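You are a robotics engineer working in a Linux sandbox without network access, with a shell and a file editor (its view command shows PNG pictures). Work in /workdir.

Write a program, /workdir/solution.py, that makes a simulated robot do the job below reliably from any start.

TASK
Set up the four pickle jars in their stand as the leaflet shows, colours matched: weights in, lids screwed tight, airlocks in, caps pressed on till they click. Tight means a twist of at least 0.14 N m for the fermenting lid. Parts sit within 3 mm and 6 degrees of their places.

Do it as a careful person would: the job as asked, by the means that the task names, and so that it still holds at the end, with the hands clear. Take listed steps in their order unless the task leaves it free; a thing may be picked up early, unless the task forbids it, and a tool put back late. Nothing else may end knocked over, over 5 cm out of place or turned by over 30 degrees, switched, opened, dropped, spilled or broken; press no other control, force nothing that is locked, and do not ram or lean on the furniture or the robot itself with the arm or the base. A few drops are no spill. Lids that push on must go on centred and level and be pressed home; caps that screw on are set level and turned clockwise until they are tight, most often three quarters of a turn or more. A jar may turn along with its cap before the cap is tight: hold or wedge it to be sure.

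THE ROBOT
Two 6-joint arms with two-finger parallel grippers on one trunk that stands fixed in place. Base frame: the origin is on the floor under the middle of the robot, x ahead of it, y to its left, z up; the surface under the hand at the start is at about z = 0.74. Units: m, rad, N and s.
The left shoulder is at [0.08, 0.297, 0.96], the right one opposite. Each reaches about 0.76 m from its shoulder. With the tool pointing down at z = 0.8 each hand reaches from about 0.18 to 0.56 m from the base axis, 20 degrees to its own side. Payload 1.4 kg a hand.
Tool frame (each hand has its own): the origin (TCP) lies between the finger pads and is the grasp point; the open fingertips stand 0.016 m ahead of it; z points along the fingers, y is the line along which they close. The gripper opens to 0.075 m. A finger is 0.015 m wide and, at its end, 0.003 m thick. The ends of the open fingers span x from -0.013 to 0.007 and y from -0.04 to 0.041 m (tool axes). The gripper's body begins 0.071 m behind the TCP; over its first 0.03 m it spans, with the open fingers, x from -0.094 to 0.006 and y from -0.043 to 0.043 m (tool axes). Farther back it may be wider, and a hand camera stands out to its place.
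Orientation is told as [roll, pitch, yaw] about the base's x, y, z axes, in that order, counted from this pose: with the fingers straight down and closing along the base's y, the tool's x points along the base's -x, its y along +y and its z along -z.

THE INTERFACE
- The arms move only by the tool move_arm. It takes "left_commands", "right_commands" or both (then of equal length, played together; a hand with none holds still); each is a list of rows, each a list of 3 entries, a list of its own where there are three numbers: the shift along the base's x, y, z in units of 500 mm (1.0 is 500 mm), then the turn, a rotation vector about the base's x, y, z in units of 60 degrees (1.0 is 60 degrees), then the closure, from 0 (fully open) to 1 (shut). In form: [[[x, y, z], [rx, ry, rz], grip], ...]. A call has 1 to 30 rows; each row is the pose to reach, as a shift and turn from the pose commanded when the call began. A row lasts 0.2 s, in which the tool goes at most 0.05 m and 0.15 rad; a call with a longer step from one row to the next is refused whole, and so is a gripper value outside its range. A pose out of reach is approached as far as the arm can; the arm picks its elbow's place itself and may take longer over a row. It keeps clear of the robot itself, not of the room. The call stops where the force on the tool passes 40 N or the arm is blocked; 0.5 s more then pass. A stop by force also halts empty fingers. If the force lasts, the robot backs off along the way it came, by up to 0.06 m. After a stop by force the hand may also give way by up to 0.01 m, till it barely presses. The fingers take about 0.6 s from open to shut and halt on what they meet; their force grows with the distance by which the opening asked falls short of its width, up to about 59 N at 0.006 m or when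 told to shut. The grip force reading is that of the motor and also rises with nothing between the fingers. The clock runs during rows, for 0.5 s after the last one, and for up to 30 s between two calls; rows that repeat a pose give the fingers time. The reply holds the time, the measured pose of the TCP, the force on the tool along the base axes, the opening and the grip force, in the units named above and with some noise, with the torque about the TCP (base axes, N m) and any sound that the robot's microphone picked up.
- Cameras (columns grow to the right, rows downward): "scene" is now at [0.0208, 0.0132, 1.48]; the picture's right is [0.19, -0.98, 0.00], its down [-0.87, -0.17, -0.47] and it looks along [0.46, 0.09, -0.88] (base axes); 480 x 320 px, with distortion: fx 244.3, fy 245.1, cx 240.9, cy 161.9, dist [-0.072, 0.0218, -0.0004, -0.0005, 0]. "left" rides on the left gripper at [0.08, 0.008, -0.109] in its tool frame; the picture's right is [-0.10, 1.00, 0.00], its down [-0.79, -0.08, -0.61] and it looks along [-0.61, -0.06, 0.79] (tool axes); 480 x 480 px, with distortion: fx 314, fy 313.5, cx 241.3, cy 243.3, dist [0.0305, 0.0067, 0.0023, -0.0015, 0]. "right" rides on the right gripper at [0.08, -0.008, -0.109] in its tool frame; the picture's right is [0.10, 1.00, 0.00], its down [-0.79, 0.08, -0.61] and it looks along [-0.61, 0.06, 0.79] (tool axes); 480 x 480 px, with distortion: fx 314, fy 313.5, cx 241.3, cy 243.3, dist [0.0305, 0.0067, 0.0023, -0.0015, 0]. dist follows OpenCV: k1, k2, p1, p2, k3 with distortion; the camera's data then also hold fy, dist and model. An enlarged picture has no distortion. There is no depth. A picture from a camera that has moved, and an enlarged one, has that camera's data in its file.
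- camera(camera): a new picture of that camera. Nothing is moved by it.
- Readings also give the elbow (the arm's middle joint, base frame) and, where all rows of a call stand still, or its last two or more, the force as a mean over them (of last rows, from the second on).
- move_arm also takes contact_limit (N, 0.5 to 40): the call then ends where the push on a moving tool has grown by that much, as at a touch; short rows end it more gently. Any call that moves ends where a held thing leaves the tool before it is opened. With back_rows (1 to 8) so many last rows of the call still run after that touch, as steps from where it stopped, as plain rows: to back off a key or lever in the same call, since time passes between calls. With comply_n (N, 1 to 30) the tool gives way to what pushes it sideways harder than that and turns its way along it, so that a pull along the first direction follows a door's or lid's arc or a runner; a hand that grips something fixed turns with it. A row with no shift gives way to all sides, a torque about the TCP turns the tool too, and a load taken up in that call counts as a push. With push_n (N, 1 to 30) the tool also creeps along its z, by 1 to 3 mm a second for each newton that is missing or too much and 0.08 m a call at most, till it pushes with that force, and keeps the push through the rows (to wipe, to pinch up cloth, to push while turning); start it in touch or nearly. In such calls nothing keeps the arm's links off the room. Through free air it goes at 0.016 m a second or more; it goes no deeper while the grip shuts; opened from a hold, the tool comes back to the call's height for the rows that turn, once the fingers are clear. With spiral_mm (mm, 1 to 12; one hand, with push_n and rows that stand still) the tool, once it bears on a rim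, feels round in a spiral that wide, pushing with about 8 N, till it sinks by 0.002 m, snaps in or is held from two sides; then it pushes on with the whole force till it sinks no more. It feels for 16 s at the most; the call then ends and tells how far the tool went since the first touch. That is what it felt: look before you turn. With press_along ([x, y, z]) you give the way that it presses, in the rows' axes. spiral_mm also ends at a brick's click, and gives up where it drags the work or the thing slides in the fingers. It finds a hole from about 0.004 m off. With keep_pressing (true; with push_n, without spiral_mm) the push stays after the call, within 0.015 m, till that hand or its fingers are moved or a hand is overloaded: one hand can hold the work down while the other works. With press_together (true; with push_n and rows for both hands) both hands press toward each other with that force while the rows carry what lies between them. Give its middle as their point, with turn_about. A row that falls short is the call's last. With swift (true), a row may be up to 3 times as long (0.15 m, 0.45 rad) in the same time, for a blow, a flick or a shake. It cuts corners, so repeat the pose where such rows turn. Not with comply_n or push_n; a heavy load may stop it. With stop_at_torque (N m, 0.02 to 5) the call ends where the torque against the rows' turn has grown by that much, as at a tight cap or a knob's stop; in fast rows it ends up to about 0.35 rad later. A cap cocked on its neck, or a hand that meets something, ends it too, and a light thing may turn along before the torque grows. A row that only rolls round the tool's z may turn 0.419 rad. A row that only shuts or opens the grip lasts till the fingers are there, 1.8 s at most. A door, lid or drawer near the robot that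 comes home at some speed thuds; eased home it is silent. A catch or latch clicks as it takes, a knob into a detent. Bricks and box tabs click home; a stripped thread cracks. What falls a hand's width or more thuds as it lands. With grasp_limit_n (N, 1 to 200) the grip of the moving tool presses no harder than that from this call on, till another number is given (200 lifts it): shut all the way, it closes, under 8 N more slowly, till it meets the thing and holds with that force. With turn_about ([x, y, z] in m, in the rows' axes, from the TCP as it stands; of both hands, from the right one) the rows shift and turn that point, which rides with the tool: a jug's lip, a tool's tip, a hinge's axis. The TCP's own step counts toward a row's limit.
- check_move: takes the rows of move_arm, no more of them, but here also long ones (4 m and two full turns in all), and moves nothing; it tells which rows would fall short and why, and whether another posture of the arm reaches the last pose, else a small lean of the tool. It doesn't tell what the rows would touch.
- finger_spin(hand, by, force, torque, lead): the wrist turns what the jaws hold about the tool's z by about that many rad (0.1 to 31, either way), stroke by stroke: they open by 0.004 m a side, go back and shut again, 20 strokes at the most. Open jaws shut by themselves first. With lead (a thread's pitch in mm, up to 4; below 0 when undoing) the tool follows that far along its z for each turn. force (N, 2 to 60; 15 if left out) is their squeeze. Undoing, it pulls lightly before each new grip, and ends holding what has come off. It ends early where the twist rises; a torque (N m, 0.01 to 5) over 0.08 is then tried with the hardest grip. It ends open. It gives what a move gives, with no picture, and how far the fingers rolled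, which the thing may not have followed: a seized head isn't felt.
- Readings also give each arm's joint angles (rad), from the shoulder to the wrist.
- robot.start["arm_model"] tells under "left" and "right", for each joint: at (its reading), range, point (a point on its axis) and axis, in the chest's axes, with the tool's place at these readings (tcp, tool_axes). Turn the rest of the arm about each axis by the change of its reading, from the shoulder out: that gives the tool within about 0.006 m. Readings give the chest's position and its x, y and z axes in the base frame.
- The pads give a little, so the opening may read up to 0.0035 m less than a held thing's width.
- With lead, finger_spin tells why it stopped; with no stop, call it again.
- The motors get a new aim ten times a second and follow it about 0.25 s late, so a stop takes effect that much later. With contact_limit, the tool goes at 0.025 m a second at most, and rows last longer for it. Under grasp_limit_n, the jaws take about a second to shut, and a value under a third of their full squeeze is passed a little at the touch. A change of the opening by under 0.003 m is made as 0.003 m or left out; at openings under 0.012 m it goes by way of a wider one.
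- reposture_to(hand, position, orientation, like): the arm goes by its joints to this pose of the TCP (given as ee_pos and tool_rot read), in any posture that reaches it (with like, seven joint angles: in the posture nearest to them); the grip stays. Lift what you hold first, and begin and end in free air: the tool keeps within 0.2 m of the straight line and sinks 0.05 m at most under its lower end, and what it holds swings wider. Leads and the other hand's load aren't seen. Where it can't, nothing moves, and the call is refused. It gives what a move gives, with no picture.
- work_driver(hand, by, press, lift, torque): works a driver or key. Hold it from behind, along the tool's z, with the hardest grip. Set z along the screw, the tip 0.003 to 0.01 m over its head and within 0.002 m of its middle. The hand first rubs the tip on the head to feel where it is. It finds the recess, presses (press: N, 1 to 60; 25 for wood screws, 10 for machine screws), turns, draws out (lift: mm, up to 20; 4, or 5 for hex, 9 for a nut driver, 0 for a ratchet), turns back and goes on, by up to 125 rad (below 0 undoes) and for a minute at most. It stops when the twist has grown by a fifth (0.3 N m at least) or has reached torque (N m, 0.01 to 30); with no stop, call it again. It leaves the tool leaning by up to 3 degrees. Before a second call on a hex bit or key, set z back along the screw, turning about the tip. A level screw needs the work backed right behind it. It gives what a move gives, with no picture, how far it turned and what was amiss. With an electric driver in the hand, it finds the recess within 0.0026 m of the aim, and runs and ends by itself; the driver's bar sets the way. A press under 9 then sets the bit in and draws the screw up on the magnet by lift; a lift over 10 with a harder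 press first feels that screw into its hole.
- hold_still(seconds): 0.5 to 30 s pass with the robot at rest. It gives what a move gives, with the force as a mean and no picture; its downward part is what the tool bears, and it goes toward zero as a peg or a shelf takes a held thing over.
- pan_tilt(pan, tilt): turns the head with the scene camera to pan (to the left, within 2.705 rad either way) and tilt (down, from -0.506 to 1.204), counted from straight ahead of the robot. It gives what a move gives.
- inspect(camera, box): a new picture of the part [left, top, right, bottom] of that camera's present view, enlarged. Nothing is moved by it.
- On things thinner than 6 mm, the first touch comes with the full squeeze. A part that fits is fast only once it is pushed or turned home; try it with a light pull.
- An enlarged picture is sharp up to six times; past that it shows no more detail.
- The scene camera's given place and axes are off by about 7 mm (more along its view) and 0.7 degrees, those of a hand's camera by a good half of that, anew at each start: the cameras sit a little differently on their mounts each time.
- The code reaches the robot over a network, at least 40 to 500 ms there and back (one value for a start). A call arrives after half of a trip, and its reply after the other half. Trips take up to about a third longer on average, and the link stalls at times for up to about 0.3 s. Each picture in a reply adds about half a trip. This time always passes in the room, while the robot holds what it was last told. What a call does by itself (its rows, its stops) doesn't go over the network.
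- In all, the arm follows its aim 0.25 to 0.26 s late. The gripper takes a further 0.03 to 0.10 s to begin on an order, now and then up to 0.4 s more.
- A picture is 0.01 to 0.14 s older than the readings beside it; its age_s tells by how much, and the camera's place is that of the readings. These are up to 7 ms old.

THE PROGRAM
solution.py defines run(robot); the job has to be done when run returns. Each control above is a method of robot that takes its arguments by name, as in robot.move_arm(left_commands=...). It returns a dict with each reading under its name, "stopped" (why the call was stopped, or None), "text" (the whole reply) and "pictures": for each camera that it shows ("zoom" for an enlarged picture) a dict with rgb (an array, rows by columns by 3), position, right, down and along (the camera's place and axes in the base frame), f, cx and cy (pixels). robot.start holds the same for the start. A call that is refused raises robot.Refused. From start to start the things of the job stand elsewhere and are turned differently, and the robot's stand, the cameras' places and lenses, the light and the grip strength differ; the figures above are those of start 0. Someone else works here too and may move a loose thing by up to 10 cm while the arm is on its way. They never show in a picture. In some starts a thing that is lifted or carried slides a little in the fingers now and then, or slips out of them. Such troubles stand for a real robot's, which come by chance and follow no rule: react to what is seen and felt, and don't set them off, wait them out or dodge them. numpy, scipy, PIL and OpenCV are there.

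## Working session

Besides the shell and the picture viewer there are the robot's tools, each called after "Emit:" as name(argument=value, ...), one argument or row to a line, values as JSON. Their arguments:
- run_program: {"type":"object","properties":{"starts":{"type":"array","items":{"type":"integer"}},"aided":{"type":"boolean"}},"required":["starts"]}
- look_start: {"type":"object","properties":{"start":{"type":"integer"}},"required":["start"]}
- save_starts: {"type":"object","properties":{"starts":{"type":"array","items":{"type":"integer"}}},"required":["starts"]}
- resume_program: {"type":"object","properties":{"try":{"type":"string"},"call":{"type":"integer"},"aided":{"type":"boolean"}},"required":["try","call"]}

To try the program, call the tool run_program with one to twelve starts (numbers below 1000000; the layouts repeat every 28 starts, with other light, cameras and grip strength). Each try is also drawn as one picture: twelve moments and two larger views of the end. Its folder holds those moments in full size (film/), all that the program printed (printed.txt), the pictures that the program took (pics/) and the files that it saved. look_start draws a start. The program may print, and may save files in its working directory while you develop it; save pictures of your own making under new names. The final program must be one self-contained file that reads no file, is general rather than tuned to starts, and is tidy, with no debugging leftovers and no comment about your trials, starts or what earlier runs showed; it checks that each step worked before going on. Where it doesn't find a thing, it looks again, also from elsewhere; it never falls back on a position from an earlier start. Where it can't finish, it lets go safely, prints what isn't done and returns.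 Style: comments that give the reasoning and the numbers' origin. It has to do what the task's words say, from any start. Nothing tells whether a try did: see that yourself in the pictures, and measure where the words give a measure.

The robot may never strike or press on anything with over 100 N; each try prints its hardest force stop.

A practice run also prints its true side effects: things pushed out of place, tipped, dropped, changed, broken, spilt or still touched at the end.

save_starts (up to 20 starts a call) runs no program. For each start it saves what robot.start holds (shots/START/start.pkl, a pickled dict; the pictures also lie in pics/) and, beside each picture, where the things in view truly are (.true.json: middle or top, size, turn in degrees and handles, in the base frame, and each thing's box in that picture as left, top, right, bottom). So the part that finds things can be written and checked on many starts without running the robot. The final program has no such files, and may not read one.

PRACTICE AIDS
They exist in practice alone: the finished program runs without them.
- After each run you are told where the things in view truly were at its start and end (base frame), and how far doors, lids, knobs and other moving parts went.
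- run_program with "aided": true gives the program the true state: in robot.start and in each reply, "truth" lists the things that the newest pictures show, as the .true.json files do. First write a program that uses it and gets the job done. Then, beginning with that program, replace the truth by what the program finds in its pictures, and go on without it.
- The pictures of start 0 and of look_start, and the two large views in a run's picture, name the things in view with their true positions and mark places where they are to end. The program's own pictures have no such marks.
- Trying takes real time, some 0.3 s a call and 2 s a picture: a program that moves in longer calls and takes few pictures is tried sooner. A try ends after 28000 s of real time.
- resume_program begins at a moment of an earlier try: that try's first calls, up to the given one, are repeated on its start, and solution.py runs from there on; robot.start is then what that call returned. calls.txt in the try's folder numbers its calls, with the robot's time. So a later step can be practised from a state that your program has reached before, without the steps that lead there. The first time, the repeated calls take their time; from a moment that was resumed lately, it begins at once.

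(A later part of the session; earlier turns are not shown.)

```bash
cd /workdir && cat src/g_control.py; cat dev.py xf.py
```

```text
# ------------------------------------------------------------------------------------------------
# Moving an arm. Its joints are soft springs with friction, so each command is the wanted angle,
# plus the lag that friction will cause, plus the wind-up that gives a wanted force.
# ------------------------------------------------------------------------------------------------

STIFFNESS = np.array([80.0, 80, 80, 10, 10, 10])  # N m per rad, from pressing on the table
LAG, LAG_PER_TORQUE = np.array([3, 2.5, 1.5, 5, 3, 2.5]) * 1e-3, 1.1e-3  # rad, and rad per N m that the joint bears
SCATTER = np.array([1.5, 3, 4, 4, 2, 2]) * 1e-3  # rad: how exactly a joint stops, once it slips
# How far (m) the command may lie off the tool when a call ends; beyond, the robot calls the arm blocked.
STILL_STRAY, TURNING_STRAY = 0.08, 0.13
SUBSETS = [list(some) for count in range(1, 7) for some in itertools.combinations(range(6), count)]


class Mishap(Exception):
    """A step did not go as planned; the job looks again and goes on from what it finds."""


class NoWay(Mishap):
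    """There is no free way to a pose; nothing has moved."""


class Arm(ArmModel):
    def __init__(self, world, hand, reading):
        super().__init__(world.belief, hand, reading)
        self.world, self.aim, self.aim_known = world, self.read_pose(reading), True
        self.command, self.closure, self.push, self.sounds = self.q, 0.0, 0.0, ""
        self.held = self.grasp = None
        self.point = np.zeros(3)  # where, in the tool's frame, loads and pushes act
        self.slant = 0.0  # how far a push may lean away from the wrist: newtons outward for each one down
        self.way = np.zeros(6)  # from -1 to 1: which way each joint is leaning on its friction
        self.friction = np.ones(6)  # of each joint, against the usual

    def send(self, commands, **options):
        """Play these joint commands, a row each, with more rows where a step would be too long."""
        poses, last = [], self.aim
        for command in commands:
            step = last.twist_to(Posture(self.hand, command).tool)
            parts = int(max(norm(step[:3]) / 0.042, norm(step[3:]) / 0.13)) + 1
            poses += [last.nudged(step * (i + 1) / parts) for i in range(parts)]
            last = poses[-1]
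        self.command = commands[-1]
        for first in range(0, len(poses), 30):
            twists = [self.aim.twist_to(pose) for pose in poses[first:first + 30]]
            rows = [[list(twist[:3] / 0.5), list(twist[3:] / (60 * DEG)), self.closure] for twist in twists]
            reply = self.world.robot.move_arm(**{self.hand + "_commands": rows}, **options)
            self.world.read(reply)
            self.aim = self.aim.nudged(twists[-1])
            self.sounds += str(reply.get("heard", ""))
            if reply["stopped"] or "out of reach" in reply["text"]:
                trace("STOP", reply["stopped"], self.width, self.force)
                self.aim, self.command, self.aim_known = self.read_pose(reply), self.q, False
                self.way[:] = self.push = self.slant = 0.0
                raise Mishap(f"the {self.hand} arm was stopped: {reply['stopped'] or 'out of reach'}")

    def wind_up(self, q, push):
        """What the joints need beyond q to bear the load, and to push down with so many newtons."""
        posture = Posture(self.hand, q)
        point = posture.tool(self.point)
        lever = point - posture.points[3]
        outward = unit(lever * [1, 1, 0]) * min(self.slant, norm(lever[:2]) / max(-lever[2], 0.01))
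        return (self.load * UP + push * (outward - UP)) @ posture.slopes(point)[:3] / STIFFNESS

    def most_push(self, stray):
        """The push at which the command lies so far off the tool."""
        off = Posture(self.hand, self.q + self.wind_up(self.q, 20.0)).tool.p - Posture(self.hand, self.q).tool.p
        return 20.0 * stray / norm(off)

    def pushes(self, force, stray, rows=0):
        """A push for each row: by 3 N a row to force, held for a moment, then eased to what may last."""
        change = 3.0 * np.arange(1, 1 + max(rows, int(abs(force - self.push) / 3) + 1 + 2 * (force > 0)))
        easing = np.arange(force - 3, self.most_push(stray) - 3, -3.0)
        return np.r_[self.push + np.clip(force - self.push, -change, change), easing]

    def paced(self, rows, most):
        """Rows are put in between where shoulder or elbow would turn by over most (rad), since they lag unevenly.
        An elbow that is straightened fast sets the whole arm swinging, so that is done slowly."""
        rows = np.vstack([np.r_[self.q, self.push], rows])
        stretching, paced = rows[:, 2].min() < STRETCHED, []
        for a, b in zip(rows, rows[1:]):
            elbow = 0.035 if stretching and min(a[2], b[2]) < 1.0 else most
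            paced += list(np.linspace(a, b, 2 + int(max(abs(b[1] - a[1]) / most, abs(b[2] - a[2]) / elbow)))[1:])
        return paced

    def drive(self, path, push=0.0, free=True, most=0.15):
        """Go through these joint readings. In free air, where the arm ends tells its friction."""
        commands, last = [], self.q
        for row in self.paced(np.c_[path, np.broadcast_to(push, len(path))], most):
            q, self.push = row[:6], row[6]
            self.way = np.clip(self.way + (q - last) / 0.002, -1, 1)
            lag = LAG + LAG_PER_TORQUE * np.abs(Posture(self.hand, q).gravity(self.load))
            commands.append(np.clip(q + self.way * self.friction * lag + self.wind_up(q, self.push), END_LOW, END_HIGH))
            last = q
        record("from", self.hand, self.q, np.array(path), np.array(commands), self.load, push, free)
        self.send(commands + commands[-1:])
        self.slant *= self.push > 0
        record("to", self.hand, self.q, self.force, self.torque, self.way.copy())
        if free:
            short = np.clip((last - self.q) * np.trunc(self.way) / lag, -1, 1)
            self.friction = np.clip(self.friction + 0.1 * short, 0.5, 2.0)
        trace("  drive", self.hand, len(commands), "short", np.round((last - self.q) * 1e3), "xyz", np.round((Posture(self.hand, last).tool.p - Posture(self.hand, self.q).tool.p) * 1e3, 1), "F", self.force, self.torque, "w", self.width, self.sounds)

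    def follow(self, tools, **options):
        self.drive([self.joints(tool) for tool in tools], **options)

    def glide(self, goal, pace=0.012, **options):
        """A short, straight move of the tool, slower at both ends."""
        twist = self.tool.twist_to(goal)
        parts = eased(max(norm(twist[:3]) / pace, norm(twist[3:]) / 0.08))
        self.follow([self.tool.nudged(twist * part) for part in parts], most=5 * pace, **options)

    def shift(self, by, **options):
        self.glide(self.tool.moved(by), **options)

    def settle(self, local, goal, across, upright=0.002):
        """Bring a frame that rides with the tool (local) to goal, within across (m) sideways.

        A joint that slips stops a little anywhere, so only those are moved that gain more than they add."""
        goal = self.attainable(goal @ local.inv()) @ local
        scale = 1 / np.array([across, across, upright, DEG, DEG, 3 * DEG])
        for _ in range(6):
            now = self.tool @ local
            error = scale * now.twist_to(goal)
            if norm(error) < 1.3:
                break
            slopes = scale[:, None] * self.posture.slopes(self.base.inv()(now.p))
            best, least = None, error @ error
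            for some in SUBSETS:
                step = np.zeros(6)
                step[some] = np.linalg.lstsq(slopes[:, some], error, rcond=None)[0]
                cost = norm(error - slopes @ step) ** 2 + norm(slopes[:, some] * SCATTER[some]) ** 2 + step @ step / 0.05 ** 2
                if cost < least:
                    best, least = step, cost
            if best is None:
                break
            self.way = np.sign(best)
            self.drive([self.q + best])
        trace("  settled", np.round((self.tool @ local).twist_to(goal) * ([1e3] * 3 + [57] * 3), 1))

    def press(self, force):
        """Push straight down from where the tool is with so many newtons."""
        self.way[:] = 0
        pushes = self.pushes(force, STILL_STRAY)
        self.drive([self.q] * len(pushes), push=pushes, free=False)

    def sink(self, force, most):
        """Push down until the tool goes no deeper, or by most (m); going down uses the wind-up, so it is renewed."""
        floor = self.tool.p[2] - most
        for _ in range(5):
            height = self.tool.p[2]
            self.press(force)
            if height - self.tool.p[2] < 0.001 or self.tool.p[2] < floor:
                break

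    def rest(self, seconds):
        self.world.read(self.world.robot.hold_still(seconds=seconds))

    def open_to(self, width):
        self.closure = float(np.clip(1 - width / FULL_WIDTH, 0, 1))
        self.send([self.command] * 3)

    def grip(self, force):
        self.closure = 1.0
        self.send([self.command] * 7, grasp_limit_n=force)

    def heard_click(self):
        return "snap" in self.sounds or "click" in self.sounds

    def find_aim(self):
        """After a stop, the commanded pose is known only roughly; a move by joints sets it anew."""
        if not self.aim_known:
            self.aim = Posture(self.hand, self.q).tool
            angles = Rotation.from_matrix(self.aim.R @ TOOL_DOWN).as_euler("xyz")
            self.world.read(self.world.robot.reposture_to(hand=self.hand, position=list(self.aim.p), orientation=list(angles)))
            self.aim_known = True


def eased(steps):
    """Shares of a way, about that many, closer together at both ends."""
    count = int(np.ceil(steps * 1.3 + 0.5))
    part = np.arange(1, count + 1) / count
    return part - 0.6 * np.sin(2 * np.pi * part) / (2 * np.pi) * (count > 2)


# ---- development harness ----
import pickle, io, base64, zlib, time, traceback
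np.set_printoptions(precision=4, suppress=True, linewidth=220)
TRACE = []
class Logged:
    def __init__(s, robot, n=0):
        s.r, s.n, s.log, s.start, s.Refused = robot, n, [], robot.start, robot.Refused
        Logged.me = s; s.keep('start', {}, robot.start)
    def keep(s, name, k, r):
        d = {a: b for a, b in r.items() if a != 'pictures'}
        d['pictures'] = {c: {a: b for a, b in p.items() if a != 'rgb'} for c, p in r.get('pictures', {}).items()}
        if name in ('camera', 'inspect'):
            cv2.imwrite('p%04d.jpg' % s.n, list(r['pictures'].values())[0]['rgb'][..., ::-1], [1, 95])
        s.log.append((s.n, name, k, d))
    def __getattr__(s, name):
        def call(**k):
            r = getattr(s.r, name)(**k); s.n += 1; s.keep(name, k, r); return r
        return call
def trace(*a):
    TRACE.append('%d ' % Logged.me.n + ' '.join(str(x) for x in a))
class Pk(pickle.Pickler):
    def persistent_id(s, o):
        if isinstance(o, Logged): return 'ROBOT'
        if isinstance(o, type) and globals().get(o.__name__) is o and o.__module__ == Pose.__module__: return o.__name__
class Un(pickle.Unpickler):
    def persistent_load(s, i): return Logged.me if i == 'ROBOT' else globals()[i]
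STATES = {}
def snapshot(job):
    b = io.BytesIO(); cov = job.world.belief.cov; Pk(b).dump(job); STATES[Logged.me.n] = zlib.compress(b.getvalue()); trace('SNAP')
def restore(text): return Un(io.BytesIO(zlib.decompress(base64.b64decode(text)))).load()
def harness(robot, main, n=0):
    r = Logged(robot, n)
    try: main(r)
    except Exception: trace(traceback.format_exc()); print(traceback.format_exc()[-600:])
    finally:
        pickle.dump(r.log, open('log.pkl', 'wb')); pickle.dump(STATES, open('states.pkl', 'wb')); open('trace.txt', 'w').write('\n'.join(TRACE) + '\n')
KIND = {'stand': 'stand', 'jar': 'jar', 'weight': 'weight', 'airlock': 'airlock', 'lid': 'lid', 'cap': 'cap'}
def check(things):
    """aided only: estimate minus truth (mm), with the stand's own error for reference"""
    T = next((d['truth'] for _, _, _, d in Logged.me.log[::-1] if d.get('truth')), None)
    if not T: return
    out = []
    for t in things:
        c = [x for x in T if t.kind == x['name'].split()[-1]]
        if not c: continue
        m = t.pose((0, -0.007, 0.0135)) if t.kind == 'stand' else t.middle
        x = min(c, key=lambda x: norm(np.array(x['centre']) - m))
        if norm(np.array(x['centre']) - m) < 0.03: out.append(f"{t} {np.round((m - x['centre']) * 1e3, 1)} z {x['centre'][2]} tilt {x['tilt']}/{np.degrees(np.arccos(min(1, t.pose.z[2]))):.1f}")
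    trace('  TRUTH', '; '.join(out))
RECORDS = []
def record(*a):
    RECORDS.append((Logged.me.n,) + a); pickle.dump(RECORDS, open('records.pkl', 'wb')) if len(RECORDS) % 10 == 0 else None
def main(robot): run_job(robot)
```

```bash
cd /workdir && cat src/f_survey.py
```

```text
# ------------------------------------------------------------------------------------------------
# Looking: finding things that are not yet known, and measuring those that are.
# ------------------------------------------------------------------------------------------------

SEEN = 0.42  # the share of its edges that confirms a known thing
FOUND, KEPT = 0.48, 0.42  # the vote that proves a new one, and the one that keeps it
# For each kind: the height and the radius of the patch of colour that hints at it.
HINT = {"jar": (0.07, 0.02), "lid": (0.016, 0.028), "weight": (0.009, 0.018), "airlock": (0.046, 0.011),
        "cap": (0.013, 0.015)}


def likeness(rgb, paint):
    """From 0 to 1: how near each pixel is to a paint. Hue varies least with the light, so it counts most."""
    hue, strength, value = cv2.split(cv2.cvtColor(rgb.astype(np.float32) + 4, cv2.COLOR_RGB2HSV))
    own_hue, own_strength, own_value = cv2.cvtColor(np.float32([[paint]]) + 4, cv2.COLOR_RGB2HSV)[0, 0]
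    off = (np.square(((hue - own_hue + 180) % 360 - 180) / 20 * min(1.0, own_strength / 0.45))
           + np.square((strength - own_strength) / (0.13 + 0.22 * own_strength)) + np.square(np.log(value / own_value) / 0.4))
    return np.exp(-0.5 * off)


def disc(radius):
    return cv2.getStructuringElement(cv2.MORPH_ELLIPSE, (2 * int(radius) + 1,) * 2)


def largest_patch(mask):
    count, labels, stats, _ = cv2.connectedComponentsWithStats(mask.astype(np.uint8))
    return labels == (1 + np.argmax(stats[1:, cv2.CC_STAT_AREA]) if count > 1 else -1)


def pixels_of(mask):
    return np.argwhere(mask)[:, ::-1]


def patches(picture, paint, radius, where=True):
    """Pixels in the middle of patches of this colour and about this radius, the plainest first."""
    size = radius * picture.f / norm(picture.on_plane(picture.size * [0.5, 0.6], TABLE_Z) - picture.pose.p)
    alike = cv2.GaussianBlur(likeness(picture.rgb, paint) * ((picture.hidden == 0) & where), (0, 0), 0.55 * size)
    peaks = pixels_of((alike > 0.2) & (alike >= cv2.dilate(alike, np.ones((2 * int(size) + 1,) * 2))))
    return peaks[np.argsort(-alike[peaks[:, 1], peaks[:, 0]])]


def lying(point, heading, kind):
    """The pose of a thing on its side, with its middle over point and its top toward heading."""
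    R = about(2, heading) @ about(1, np.pi / 2)
    return Pose(np.r_[point[:2], TABLE_Z + RADIUS[kind]] - R[:, 2] * HEIGHT[kind] / 2, R)


def end_for_end(kind, pose):
    """A lying thing turned round about its plainest mark, the airlock's ring or the jar's band."""
    return pose @ Pose(2 * UP * {"airlock": 0.045, "jar": 0.0417}[kind], about(0, np.pi))


def envelope(kind, margin=0.0):
    """Points round a thing's foot and top, in its own frame."""
    return np.array([[(RADIUS[kind] + margin) * np.cos(a), (RADIUS[kind] + margin) * np.sin(a), z]
                     for a in np.arange(8) * np.pi / 4 for z in (-margin, HEIGHT[kind] + margin)])


def resting(picture, kind, pose):
    """The pose on the table that looks the same in this picture."""
    pixel = picture.project(pose(UP * HEIGHT[kind] / 2))
    if is_lying(pose):
        return lying(picture.on_plane(pixel, TABLE_Z + RADIUS[kind]), np.arctan2(*pose.z[1::-1]), kind)
    return Pose(picture.on_plane(pixel, TABLE_Z + HEIGHT[kind] / 2) - UP * HEIGHT[kind] / 2)


def agreement(picture, kind, colour, pose, others):
    """From 0 to 1: how well the colours within a thing's outline are those expected."""
    corners = picture.project(pose(envelope(kind)))
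    pixels = lattice(*np.linspace(corners.min(0), corners.max(0), 24).T, [0])[:, :2]
    pixels = pixels[picture.shows(pixels)]
    if len(pixels) < 40:
        return 0.0
    rays, behind = picture.rays(pixels), picture.backdrop(picture.on_plane(pixels, TABLE_Z))
    expected = cast(picture.pose.p, rays, [(kind, colour, pose)] + others, behind)[1]
    own = np.abs(expected - cast(picture.pose.p, rays, others, behind)[1]).sum(1) > 1
    off = (picture.sample(pixels[:, None], 0.8)[:, 0] - expected @ OPPONENT.T)[own] / (45, 25, 35)
    return float(np.exp(-0.5 * np.square(off).sum(1)).mean()) if own.any() else 0.0


def covers(picture, kind, pose, other):
    """Whether most of a thing at the other pose would show within the outline of one at this pose."""
    outlines = [cv2.convexHull(picture.project(each(envelope(kind))).astype(np.float32)) for each in (pose, other)]
    return cv2.intersectConvexConvex(*outlines)[0] > 0.6 * cv2.contourArea(outlines[1])


class Block:
    """An obstacle: a rectangle (middle, heading, half sides), widened by radius, solid up to top."""

    def __init__(self, middle, heading, half, top, radius=0.0):
        self.middle, self.heading, self.half = np.array(middle[:2], float), heading, np.array(half, float)
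        self.top, self.radius = top, radius

    @classmethod
    def around(cls, points, top):
        middle, sides, angle = cv2.minAreaRect(points[:, :2].astype(np.float32))
        return cls(middle, angle * DEG, np.array(sides) / 2, top)

    def outside(self, points):
        """How far the points lie outside it, seen from above; negative within."""
        over = np.abs((np.asarray(points)[..., :2] - self.middle) @ about(2, self.heading)[:2, :2]) - self.half
        return np.linalg.norm(np.maximum(over, 0), axis=-1) + np.minimum(over.max(-1), 0) - self.radius


def block_of(thing):
    pose = thing.pose
    if thing.kind == "stand":
        return Block(pose((STAND_LOW + STAND_HIGH) / 2), np.arctan2(*pose.R[1::-1, 0]), (STAND_HIGH - STAND_LOW)[:2] / 2,
                     TABLE_Z + STAND_HIGH[2])
    height, radius = HEIGHT[thing.kind], RADIUS[thing.kind]
    if is_lying(pose):
        return Block(thing.middle, np.arctan2(*pose.z[1::-1]), (height / 2, radius), thing.middle[2] + radius)
    return Block(thing.middle, 0, (0, 0), pose.p[2] + height, radius)


class World:
    def __init__(self, robot, arm_type):
        self.robot, self.belief = robot, Belief()
        self.arms = {hand: arm_type(self, hand, robot.start) for hand in SIDE}
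        self.stand = Thing(self.belief, "stand")
        self.things = [self.stand] + [Thing(self.belief, kind, colour if kind in ("jar", "lid") else None)
                                      for kind in HEIGHT for colour in COLOURS]
        self.head = self.leaflet = self.rack = None
        self.table = Block((0.6, 0), 0, (0.35, 0.7), TABLE_Z)  # a first guess, until it is seen

    def known(self, kind=None):
        return [thing for thing in self.things if thing.local is not None and kind in (None, thing.kind)]

    def parts(self):
        return [thing for thing in self.known() if thing is not self.stand]

    def seated(self, kind, colour):
        return self.stand if kind == "stand" else next((thing for thing in self.known(kind) if thing.seat == colour), None)

    def stack(self, colour):
        return [thing for thing in self.known() if thing.seat == colour]

    def read(self, reading):
        for arm in self.arms.values():
            arm.read(reading)

    def scene(self, without=None):
        scene = [(thing.kind, thing.colour, thing.pose) for thing in self.known() if thing is not without]
        if self.rack:
            heading = self.rack.heading + np.argmax(self.rack.half) * np.pi / 2
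            scene.append(("rack", None, Pose(np.r_[self.rack.middle, TABLE_Z], about(2, heading))))
        return scene

    def enlarge(self, camera, box):
        return self.robot.inspect(camera=camera.hand, box=box)["pictures"]["zoom"]

    def prepare(self, data, camera):
        """Mark where the robot hides the view, and even out the light by the table's colour."""
        picture = Picture(data)
        picture.pose, picture.backdrop = camera.view()[0], self.backdrop
        hulls = [hull for arm in self.arms.values() for hull in arm.hulls(arm is not camera)]
        for hull in hulls + [PLATE]:
            picture.hide(hull)
        grid = lattice(np.arange(8, picture.size[0], 12), np.arange(8, picture.size[1], 12), [0])[:, :2].astype(int)
        grid = grid[picture.shows(grid) & (self.table.outside(picture.on_plane(grid, TABLE_Z)) < -0.02)]
        colours = picture.rgb[grid[:, 1], grid[:, 0]].astype(float)
        colours = colours[(colours[:, 2] > 1.12 * colours[:, 0]) & (colours[:, 2] > colours[:, 1])]
        if len(colours) > 60:  # the table's sheen shifts its colour, so only half of a cast is taken out
            gain = np.log(PAINT["table"] / np.median(colours, axis=0))
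            camera.gain = np.exp(np.clip((gain + gain.mean()) / 2, -0.6, 0.9))
        # Burnt-out white has to stay white, so the curve bends at the middle.
        curve = np.dstack([np.interp(np.arange(256), (0, 150 / max(gain, 1), 255), (0, 150 * min(gain, 1), 255))
                           for gain in camera.gain])
        picture.rgb = cv2.LUT(picture.rgb, curve.astype(np.uint8))
        return picture

    def backdrop(self, points):
        """The colour seen toward these points of the table's plane: the table's, or that of leaflet and walls."""
        pale = self.table.outside(points) > 0
        if self.leaflet:
            pale |= self.leaflet.outside(points) < -0.005
        return np.where(pale[:, None], np.array(PAINT["wall"], float), PAINT["table"])

    def through_hand(self, arm):
        picture = self.prepare(self.enlarge(arm, [0, 0, 480, 480]), arm)
        arm.calibrate_mount(picture)
        return picture

    def through_head(self, point, zoom):
        return self.prepare(self.enlarge(self.head, self.head.box(point, zoom)), self.head)

    def panorama(self):
        """The table in six enlarged pictures, joined into one."""
        head = self.head
        f, centre, size = 2.9 * head.f, np.array([800.0, 340.0]), (1600, 690)
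        joined, filled = np.zeros(size[::-1] + (3,), np.uint8), np.zeros(size[::-1], bool)
        for left, top in itertools.product((8, 162, 316), (58, 166)):
            data = self.enlarge(head, [left, top, left + 162, top + 110])
            tile = self.prepare(data, head)
            move = np.c_[f / tile.f * np.eye(2), centre - f / tile.f * tile.centre]
            tile = cv2.warpAffine(np.dstack([tile.rgb, 255 - 255 * tile.hidden]), move, size)
            whole = tile[..., 3] == 255
            joined[whole], filled = tile[whole, :3], filled | whole
        picture = Picture(dict(data, rgb=joined, f=f, cx=centre[0], cy=centre[1]))
        picture.pose, picture.backdrop, picture.hidden[~filled] = head.pose, self.backdrop, 1
        return picture

    def measure(self, picture, camera, thing):
        """Fit a known thing and learn from it. True if seen, False if surely not there, else None."""
        eye, eye_slopes = camera.view()
        picture.pose = eye
        pose, slopes = thing.frame()
        distance = (thing.middle - eye.p) @ eye.z
        slopes = slopes - carried(eye_slopes, pose.p - eye.p)
        # No fit is trusted beyond 0.15 mm plus a quarter of a pixel.
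        floor = 1.5e-4 + 0.25 * distance / picture.f
        floor = np.diag([floor] * 3 + [floor / (0.15 if thing is self.stand else 0.03)] * 3) ** 2
        expected = slopes @ self.belief.cov @ slopes.T + floor
        radius = min(70, 2 * np.sqrt(np.trace((2 * expected + thing.freedom())[:3, :3]) / 2) * picture.f / distance)
        # Distance shows only in a thing's size: to a pixel, or to five where fingers hide its sides.
        depth = (5 if thing.holder else 1) * distance ** 2 / (picture.f * 2 * RADIUS.get(thing.kind, STAND_HIGH[0]))
        ray = np.r_[depth * unit(thing.middle - eye.p), 0, 0, 0]
        floor, expected = floor + np.outer(ray, ray), expected + np.outer(ray, ray)
        fit = Fit(picture, thing.kind, thing.colour, pose, self.scene(thing), 2 * expected + thing.freedom(), radius)
        trace("   ", camera.hand, thing, fit.count, round(fit.in_view, 2), round(fit.score, 2), np.round(pose.twist_to(fit.pose) * ([1e3] * 3 + [57] * 3), 1))
        # The wider the search, the better a chance match can be; the stand's straight edges match easily.
        least = np.interp(radius * distance / picture.f, (0.015, 0.04), (0.62, 0.75) if thing is self.stand else (SEEN, 0.65))
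        seated = isinstance(thing.parent, Thing)
        if fit.count < 20 or fit.score < least:  # in the stand, glass and neighbours blur a thing's edges
            clear = fit.in_view > 0.7 and fit.count >= 40 and self.unhidden(eye, thing) and not (seated and fit.score > 0.3)
            return False if clear else None
        pull = fit.information @ pose.twist_to(fit.pose) + fit.pull
        jump = np.linalg.solve(np.eye(6) + fit.information @ expected, pull)
        if jump @ expected @ jump > 16:  # more than four sigmas: the thing has shifted, or the fit is wrong
            if seated or (thing.holder and camera is self.head):  # the head sees little of what a hand holds
                return True
            thing.loosen(thing.freedom())
        blunt = np.linalg.inv(np.eye(6) + fit.information @ floor)
        self.belief.update(slopes, blunt @ fit.information, blunt @ pull)
        return True

    def unhidden(self, eye, thing):
        if thing is self.stand:
            return False
        points = thing.pose(lattice((-0.7, 0.7), (-0.7, 0.7), (0.2, 0.9)) * [RADIUS[thing.kind], RADIUS[thing.kind], HEIGHT[thing.kind]])
        depth = cast(eye.p, unit(points - eye.p), self.scene(thing))[0]
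        return np.mean(depth > np.linalg.norm(points - eye.p, axis=1)) > 0.7

    def turn_round(self, picture, thing):
        """A lying thing fits fairly well end for end, too. If a close picture suits that better, it is taken so."""
        radius, poses = 0.008 * picture.f / norm(thing.middle - picture.pose.p), (thing.pose, end_for_end(thing.kind, thing.pose))
        own, other = (Fit(picture, thing.kind, thing.colour, pose, self.scene(thing), spread(0.004, 0.002, DEG, 3 * DEG), radius)
                      for pose in poses)
        trace("REP ends", thing, own.count, round(own.score, 2), other.count, round(other.score, 2))
        better = min(own.count, other.count) > 100 and other.score > own.score + 0.04
        if better:
            thing.put(poses[1], sliding(thing.kind, poses[1], 0.004))
        return better

    def observe(self, picture, camera, first=(), most=21):
        """Measure the things in view, the given ones first, then the plainest. Returns each one's verdict."""
        def plainness(thing):
            return norm(thing.middle - picture.pose.p) / RADIUS.get(thing.kind, 0.1)

        def in_view(thing):
            margin = -0.6 * picture.f * RADIUS.get(thing.kind, 0.2) / norm(thing.middle - picture.pose.p)
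            pixel = picture.project(thing.middle)
            return ((thing.middle - picture.pose.p) @ picture.pose.z > 0.05
                    and (pixel > margin).all() and (pixel < picture.size - margin).all())

        rest = sorted((thing for thing in self.known() if thing not in first), key=plainness)
        chosen = [thing for thing in list(first) + rest if in_view(thing)][:most]
        return {thing: self.measure(picture, camera, thing) for thing in chosen}

    def align(self, picture, arm):
        """Large corrections are not linear, so a first pass only brings an arm's model near the truth.

        Round things of a colour of their own come first: a wide search can't mistake them."""
        cov, head, poses = self.belief.cov.copy(), self.head.pose, [thing.local for thing in self.things]
        self.observe(picture, arm, self.known("lid") + self.known("jar"), 7)
        self.belief.cov, self.head.pose = cov, head
        for thing, pose in zip(self.things, poses):
            thing.local = pose

    def map_room(self, picture):
        """The table, and the white leaflet that stands on it."""
        top = (likeness(picture.rgb, PAINT["table"]) > 0.33).astype(np.uint8)
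        top = largest_patch(cv2.morphologyEx(top, cv2.MORPH_OPEN, disc(3)))
        self.table = Block.around(picture.on_plane(pixels_of(top), TABLE_Z), TABLE_Z)
        paper = ((likeness(picture.rgb, PAINT["white"]) > 0.3) & self.over_table(picture)).astype(np.uint8)
        paper = cv2.morphologyEx(paper, cv2.MORPH_CLOSE, disc(3))
        paper = largest_patch(cv2.morphologyEx(paper, cv2.MORPH_OPEN, np.ones((7, 45))))  # wider than any part
        if paper.sum() > 2000:
            hull = picture.on_plane(cv2.convexHull(pixels_of(paper))[:, 0], TABLE_Z)
            sides = [(a, b) for a, b in zip(hull, np.roll(hull, 1, 0)) if a[0] + b[0] < 2 * hull[:, 0].max() - 0.08]
            a, b = max(sides, key=lambda side: abs(side[0][1] - side[1][1]))  # its foot
            R = rot(swing(EYE[1], (a - b) * np.sign(a[1] - b[1])))
            foot = (hull - a) @ R
            ends = foot[foot[:, 0] < 0.04, 1]
            self.leaflet = Block(a + R @ [0.1, (ends.min() + ends.max()) / 2, 0], np.arctan2(R[1, 0], R[0, 0]),
                                 (0.105, np.ptp(ends) / 2 + 0.01), TABLE_Z + 0.4)

    def over_table(self, picture):
        return (self.table.outside(picture.floor()) < -0.01) & (picture.hidden == 0)

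    def find_rack(self, picture):
        """The low, dark wooden rack is whatever brown on the table no known thing accounts for."""
        red, blue = picture.rgb[..., 0], picture.rgb[..., 2]
        brown = ((red > blue) & (red < 190) & self.over_table(picture)).astype(np.uint8)
        for thing in self.parts():
            cv2.fillConvexPoly(brown, cv2.convexHull(picture.project(thing.pose(envelope(thing.kind, 0.005))).astype(np.int32)), 0)
        for block in filter(None, [self.leaflet, *map(block_of, self.known("stand"))]):
            brown[block.outside(picture.floor()) < 0.03] = 0
        count, labels, stats, middles = cv2.connectedComponentsWithStats(cv2.morphologyEx(brown, cv2.MORPH_OPEN, disc(4)))
        areas = stats[:, cv2.CC_STAT_AREA] * (np.arange(count) > 0)
        if areas.max() > 600:
            pieces = np.flatnonzero((areas > 250) & (np.abs(middles - middles[np.argmax(areas)]) < (190, 40)).all(1))
            # Its top and its front show; either end may be hidden.
            points = picture.on_plane(pixels_of(np.isin(labels, pieces)), TABLE_Z + RACK_HIGH[2] / 2)
            self.rack = Block.around(points, TABLE_Z + RACK_HIGH[2])
            half, length = self.rack.half, np.argmax(self.rack.half)
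            half[length] = max(half[length], 2 * RACK_HIGH[0] - half[length])
            half[1 - length] = max(RACK_HIGH[1], half[1 - length] - 0.007)

    def find_stand(self, picture):
        """Two of its labels, patches of their colours at the right distance, give a guess to fit."""
        labels = {colour: picture.on_plane(patches(picture, PAINT[colour], 0.007)[:20], TABLE_Z + STAND_HIGH[2])
                  for colour in COLOURS}
        guesses, best = [stand.pose for stand in self.known("stand")], None
        for a, b in sorted(itertools.combinations(COLOURS, 2), key=lambda pair: POCKET_X[pair[0]] - POCKET_X[pair[1]]):
            for first, last in itertools.product(labels[a], labels[b]):
                if abs(norm(last - first) / (POCKET_X[b] - POCKET_X[a]) - 1) < 0.15:
                    R = about(2, np.arctan2(*(last - first)[1::-1]))
                    guesses.append(Pose((first + last) / 2 - R @ [(POCKET_X[a] + POCKET_X[b]) / 2, LABEL_Y, STAND_HIGH[2]], R))
            fits = [Fit(picture, "stand", None, guess, self.scene(self.stand), spread(0.02, 0.01, DEG, 0.05), 20) for guess in guesses]
            guesses, best = [], max(filter(None, fits + [best]), key=lambda fit: fit.score, default=None)
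            if best and best.score > 0.7:
                break
        trace("stand", best and best.score)
        if best and best.score > FOUND + 0.1 and best.count > 100:
            flat = Pose(picture.on_plane(picture.project(best.pose.p), TABLE_Z), rot(swing(best.pose.z, UP)) @ best.pose.R)
            if self.stand.local is None or norm(self.stand.pose.twist_to(flat) * [1, 1, 0, 0, 0, 0.2]) > 0.012:
                self.stand.put(flat, sliding("stand", flat, 0.02))

    def hints(self, picture, kind, colour):
        """Points of the table over which a patch of this thing's colour lies."""
        paint = PICKLE[colour] if kind == "jar" else PAINT[colour or {"weight": "clay", "cap": "orange"}.get(kind, "white")]
        height, radius = HINT[kind]
        pale = self.leaflet and kind in ("airlock", "weight")  # these would merge with the paper
        peaks = patches(picture, paint, radius, self.leaflet.outside(picture.floor()) > 0 if pale else True)
        points = picture.on_plane(peaks, TABLE_Z + height)
        free = self.table.outside(points) < -0.005
        if self.leaflet:
            free &= self.leaflet.outside(points) > 0
        if pale:  # before the leaflet only the lower part shows against the table
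            cut = self.leaflet.outside(picture.on_plane(peaks, TABLE_Z)) < 0.025
            return np.vstack([points[free], picture.on_plane(peaks[free & cut], TABLE_Z + height / 2)])
        return points[free]

    def taken(self, kind, pose):
        """Whether a thing at this pose would lie within a known one."""
        axis = pose(np.outer((0.1, 0.5, 0.9), UP) * HEIGHT[kind])
        return any(thing.holder is None and block_of(thing).outside(axis).min() < 0.5 * RADIUS[kind] for thing in self.known())

    def try_hint(self, picture, kind, colour, point):
        """Poses at which a thing near this point fits the picture, upright or on its side."""
        reach = picture.f / norm(point - picture.pose.p)
        guess = Pose(np.r_[point[:2], TABLE_Z])
        fits = [Fit(picture, kind, colour, guess, self.scene(), spread(0.015, 0.003, DEG), 0.018 * reach)]
        if fits[0].score < 0.8 and kind in ("airlock", "jar"):
            point = picture.on_plane(picture.project(point), TABLE_Z + RADIUS[kind])
            guesses = [lying(point, heading, kind) for heading in np.arange(0, 360, 15) * DEG]
            edges = [Edges(picture, kind, colour, guess, [], 24) for guess in guesses]
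            scores = np.array([each.search(0.028 * reach)[1] if len(each) > 12 else 0 for each in edges])
            prior = spread(0.015, 0.003, DEG, 0.2)
            for guess in (guesses[i] for i in np.argsort(-scores)[:2] if scores[i] > 0.35):
                fits.append(Fit(picture, kind, colour, guess, self.scene(), prior, 0.028 * reach))
                guess = end_for_end(kind, resting(picture, kind, fits[-1].pose))
                fits.append(Fit(picture, kind, colour, guess, self.scene(), prior, 0.008 * reach))
        poses = [resting(picture, kind, fit.pose) for fit in fits if fit.score > SEEN and fit.count >= 40]
        return [pose for pose in poses if self.table.outside(pose.p) < 0 and not self.taken(kind, pose)]

    def vote(self, pictures, kind, colour, pose, others):
        """How well edges and colours bear a pose out, over all pictures that show it apart from its like."""
        total, weights = 0.0, 0.1
        for picture in pictures:
            if any(covers(picture, kind, other, pose) for like, own, other in others if (like, own) == (kind, colour)):
                continue
            radius = 0.005 * picture.f / norm(pose.p - picture.pose.p)
            fit = Fit(picture, kind, colour, pose, others, spread(0.002, 0.001, 0.5 * DEG), radius)
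            weight = min(1.0, fit.count / 100)
            if weight:
                total += weight * np.sqrt(fit.score * agreement(picture, kind, colour, fit.pose, others))
                weights += weight
        return total / weights - 0.05 * is_lying(pose)

    def review(self, pictures):
        """Give up loose things that these pictures, taken together, don't bear out."""
        for thing in sorted(self.parts(), key=lambda thing: not is_lying(thing.pose)):
            vote = self.vote(pictures, thing.kind, thing.colour, thing.pose, self.scene(thing))
            trace("  review", thing, thing.pose.p, round(vote, 2))
            if thing.seat is None and vote < KEPT:
                thing.forget()

    def search(self, pictures):
        """Try the missing things at their hints. Plain ones go first, so that they can't pass for others."""
        for kinds, least in ((("lid", "cap", "weight"), FOUND + 0.08), (("jar", "airlock", "lid", "cap", "weight"), FOUND)):
            for kind, colour in dict.fromkeys((t.kind, t.colour) for kind in kinds for t in self.things if t.kind == kind):
                vacant = [t for t in self.things if (t.kind, t.colour) == (kind, colour) and t.local is None]
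                poses = [pose for picture in pictures if vacant for point in self.hints(picture, kind, colour)[:16]
                         if not self.taken(kind, Pose(point)) for pose in self.try_hint(picture, kind, colour, point)]
                votes = [self.vote(pictures, kind, colour, pose, self.scene()) for pose in poses]
                for i in np.argsort(votes)[::-1]:
                    trace("  cand", kind, colour, round(votes[i], 2), least, poses[i].p, is_lying(poses[i]), len(vacant))
                    if (vacant and votes[i] > least and not self.taken(kind, poses[i])
                            and self.vote(pictures, kind, colour, poses[i], self.scene()) > least):
                        vacant.pop().put(poses[i], sliding(kind, poses[i], 0.004))

    def search_again(self, pictures, seated):
        """Search for what is missing. These things are only given up as seated if they show elsewhere."""
        self.search(pictures)
        states = {thing: (thing.local, thing.parent, thing.seat, thing.fast) for thing in seated if thing.seat}
        for thing in states:
            thing.forget()
        if states:
            self.search(pictures)
        for thing, state in states.items():
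            if thing.local is None and (state[1].seat or state[1] is self.stand):
                thing.local, thing.parent, thing.seat, thing.fast = state
```

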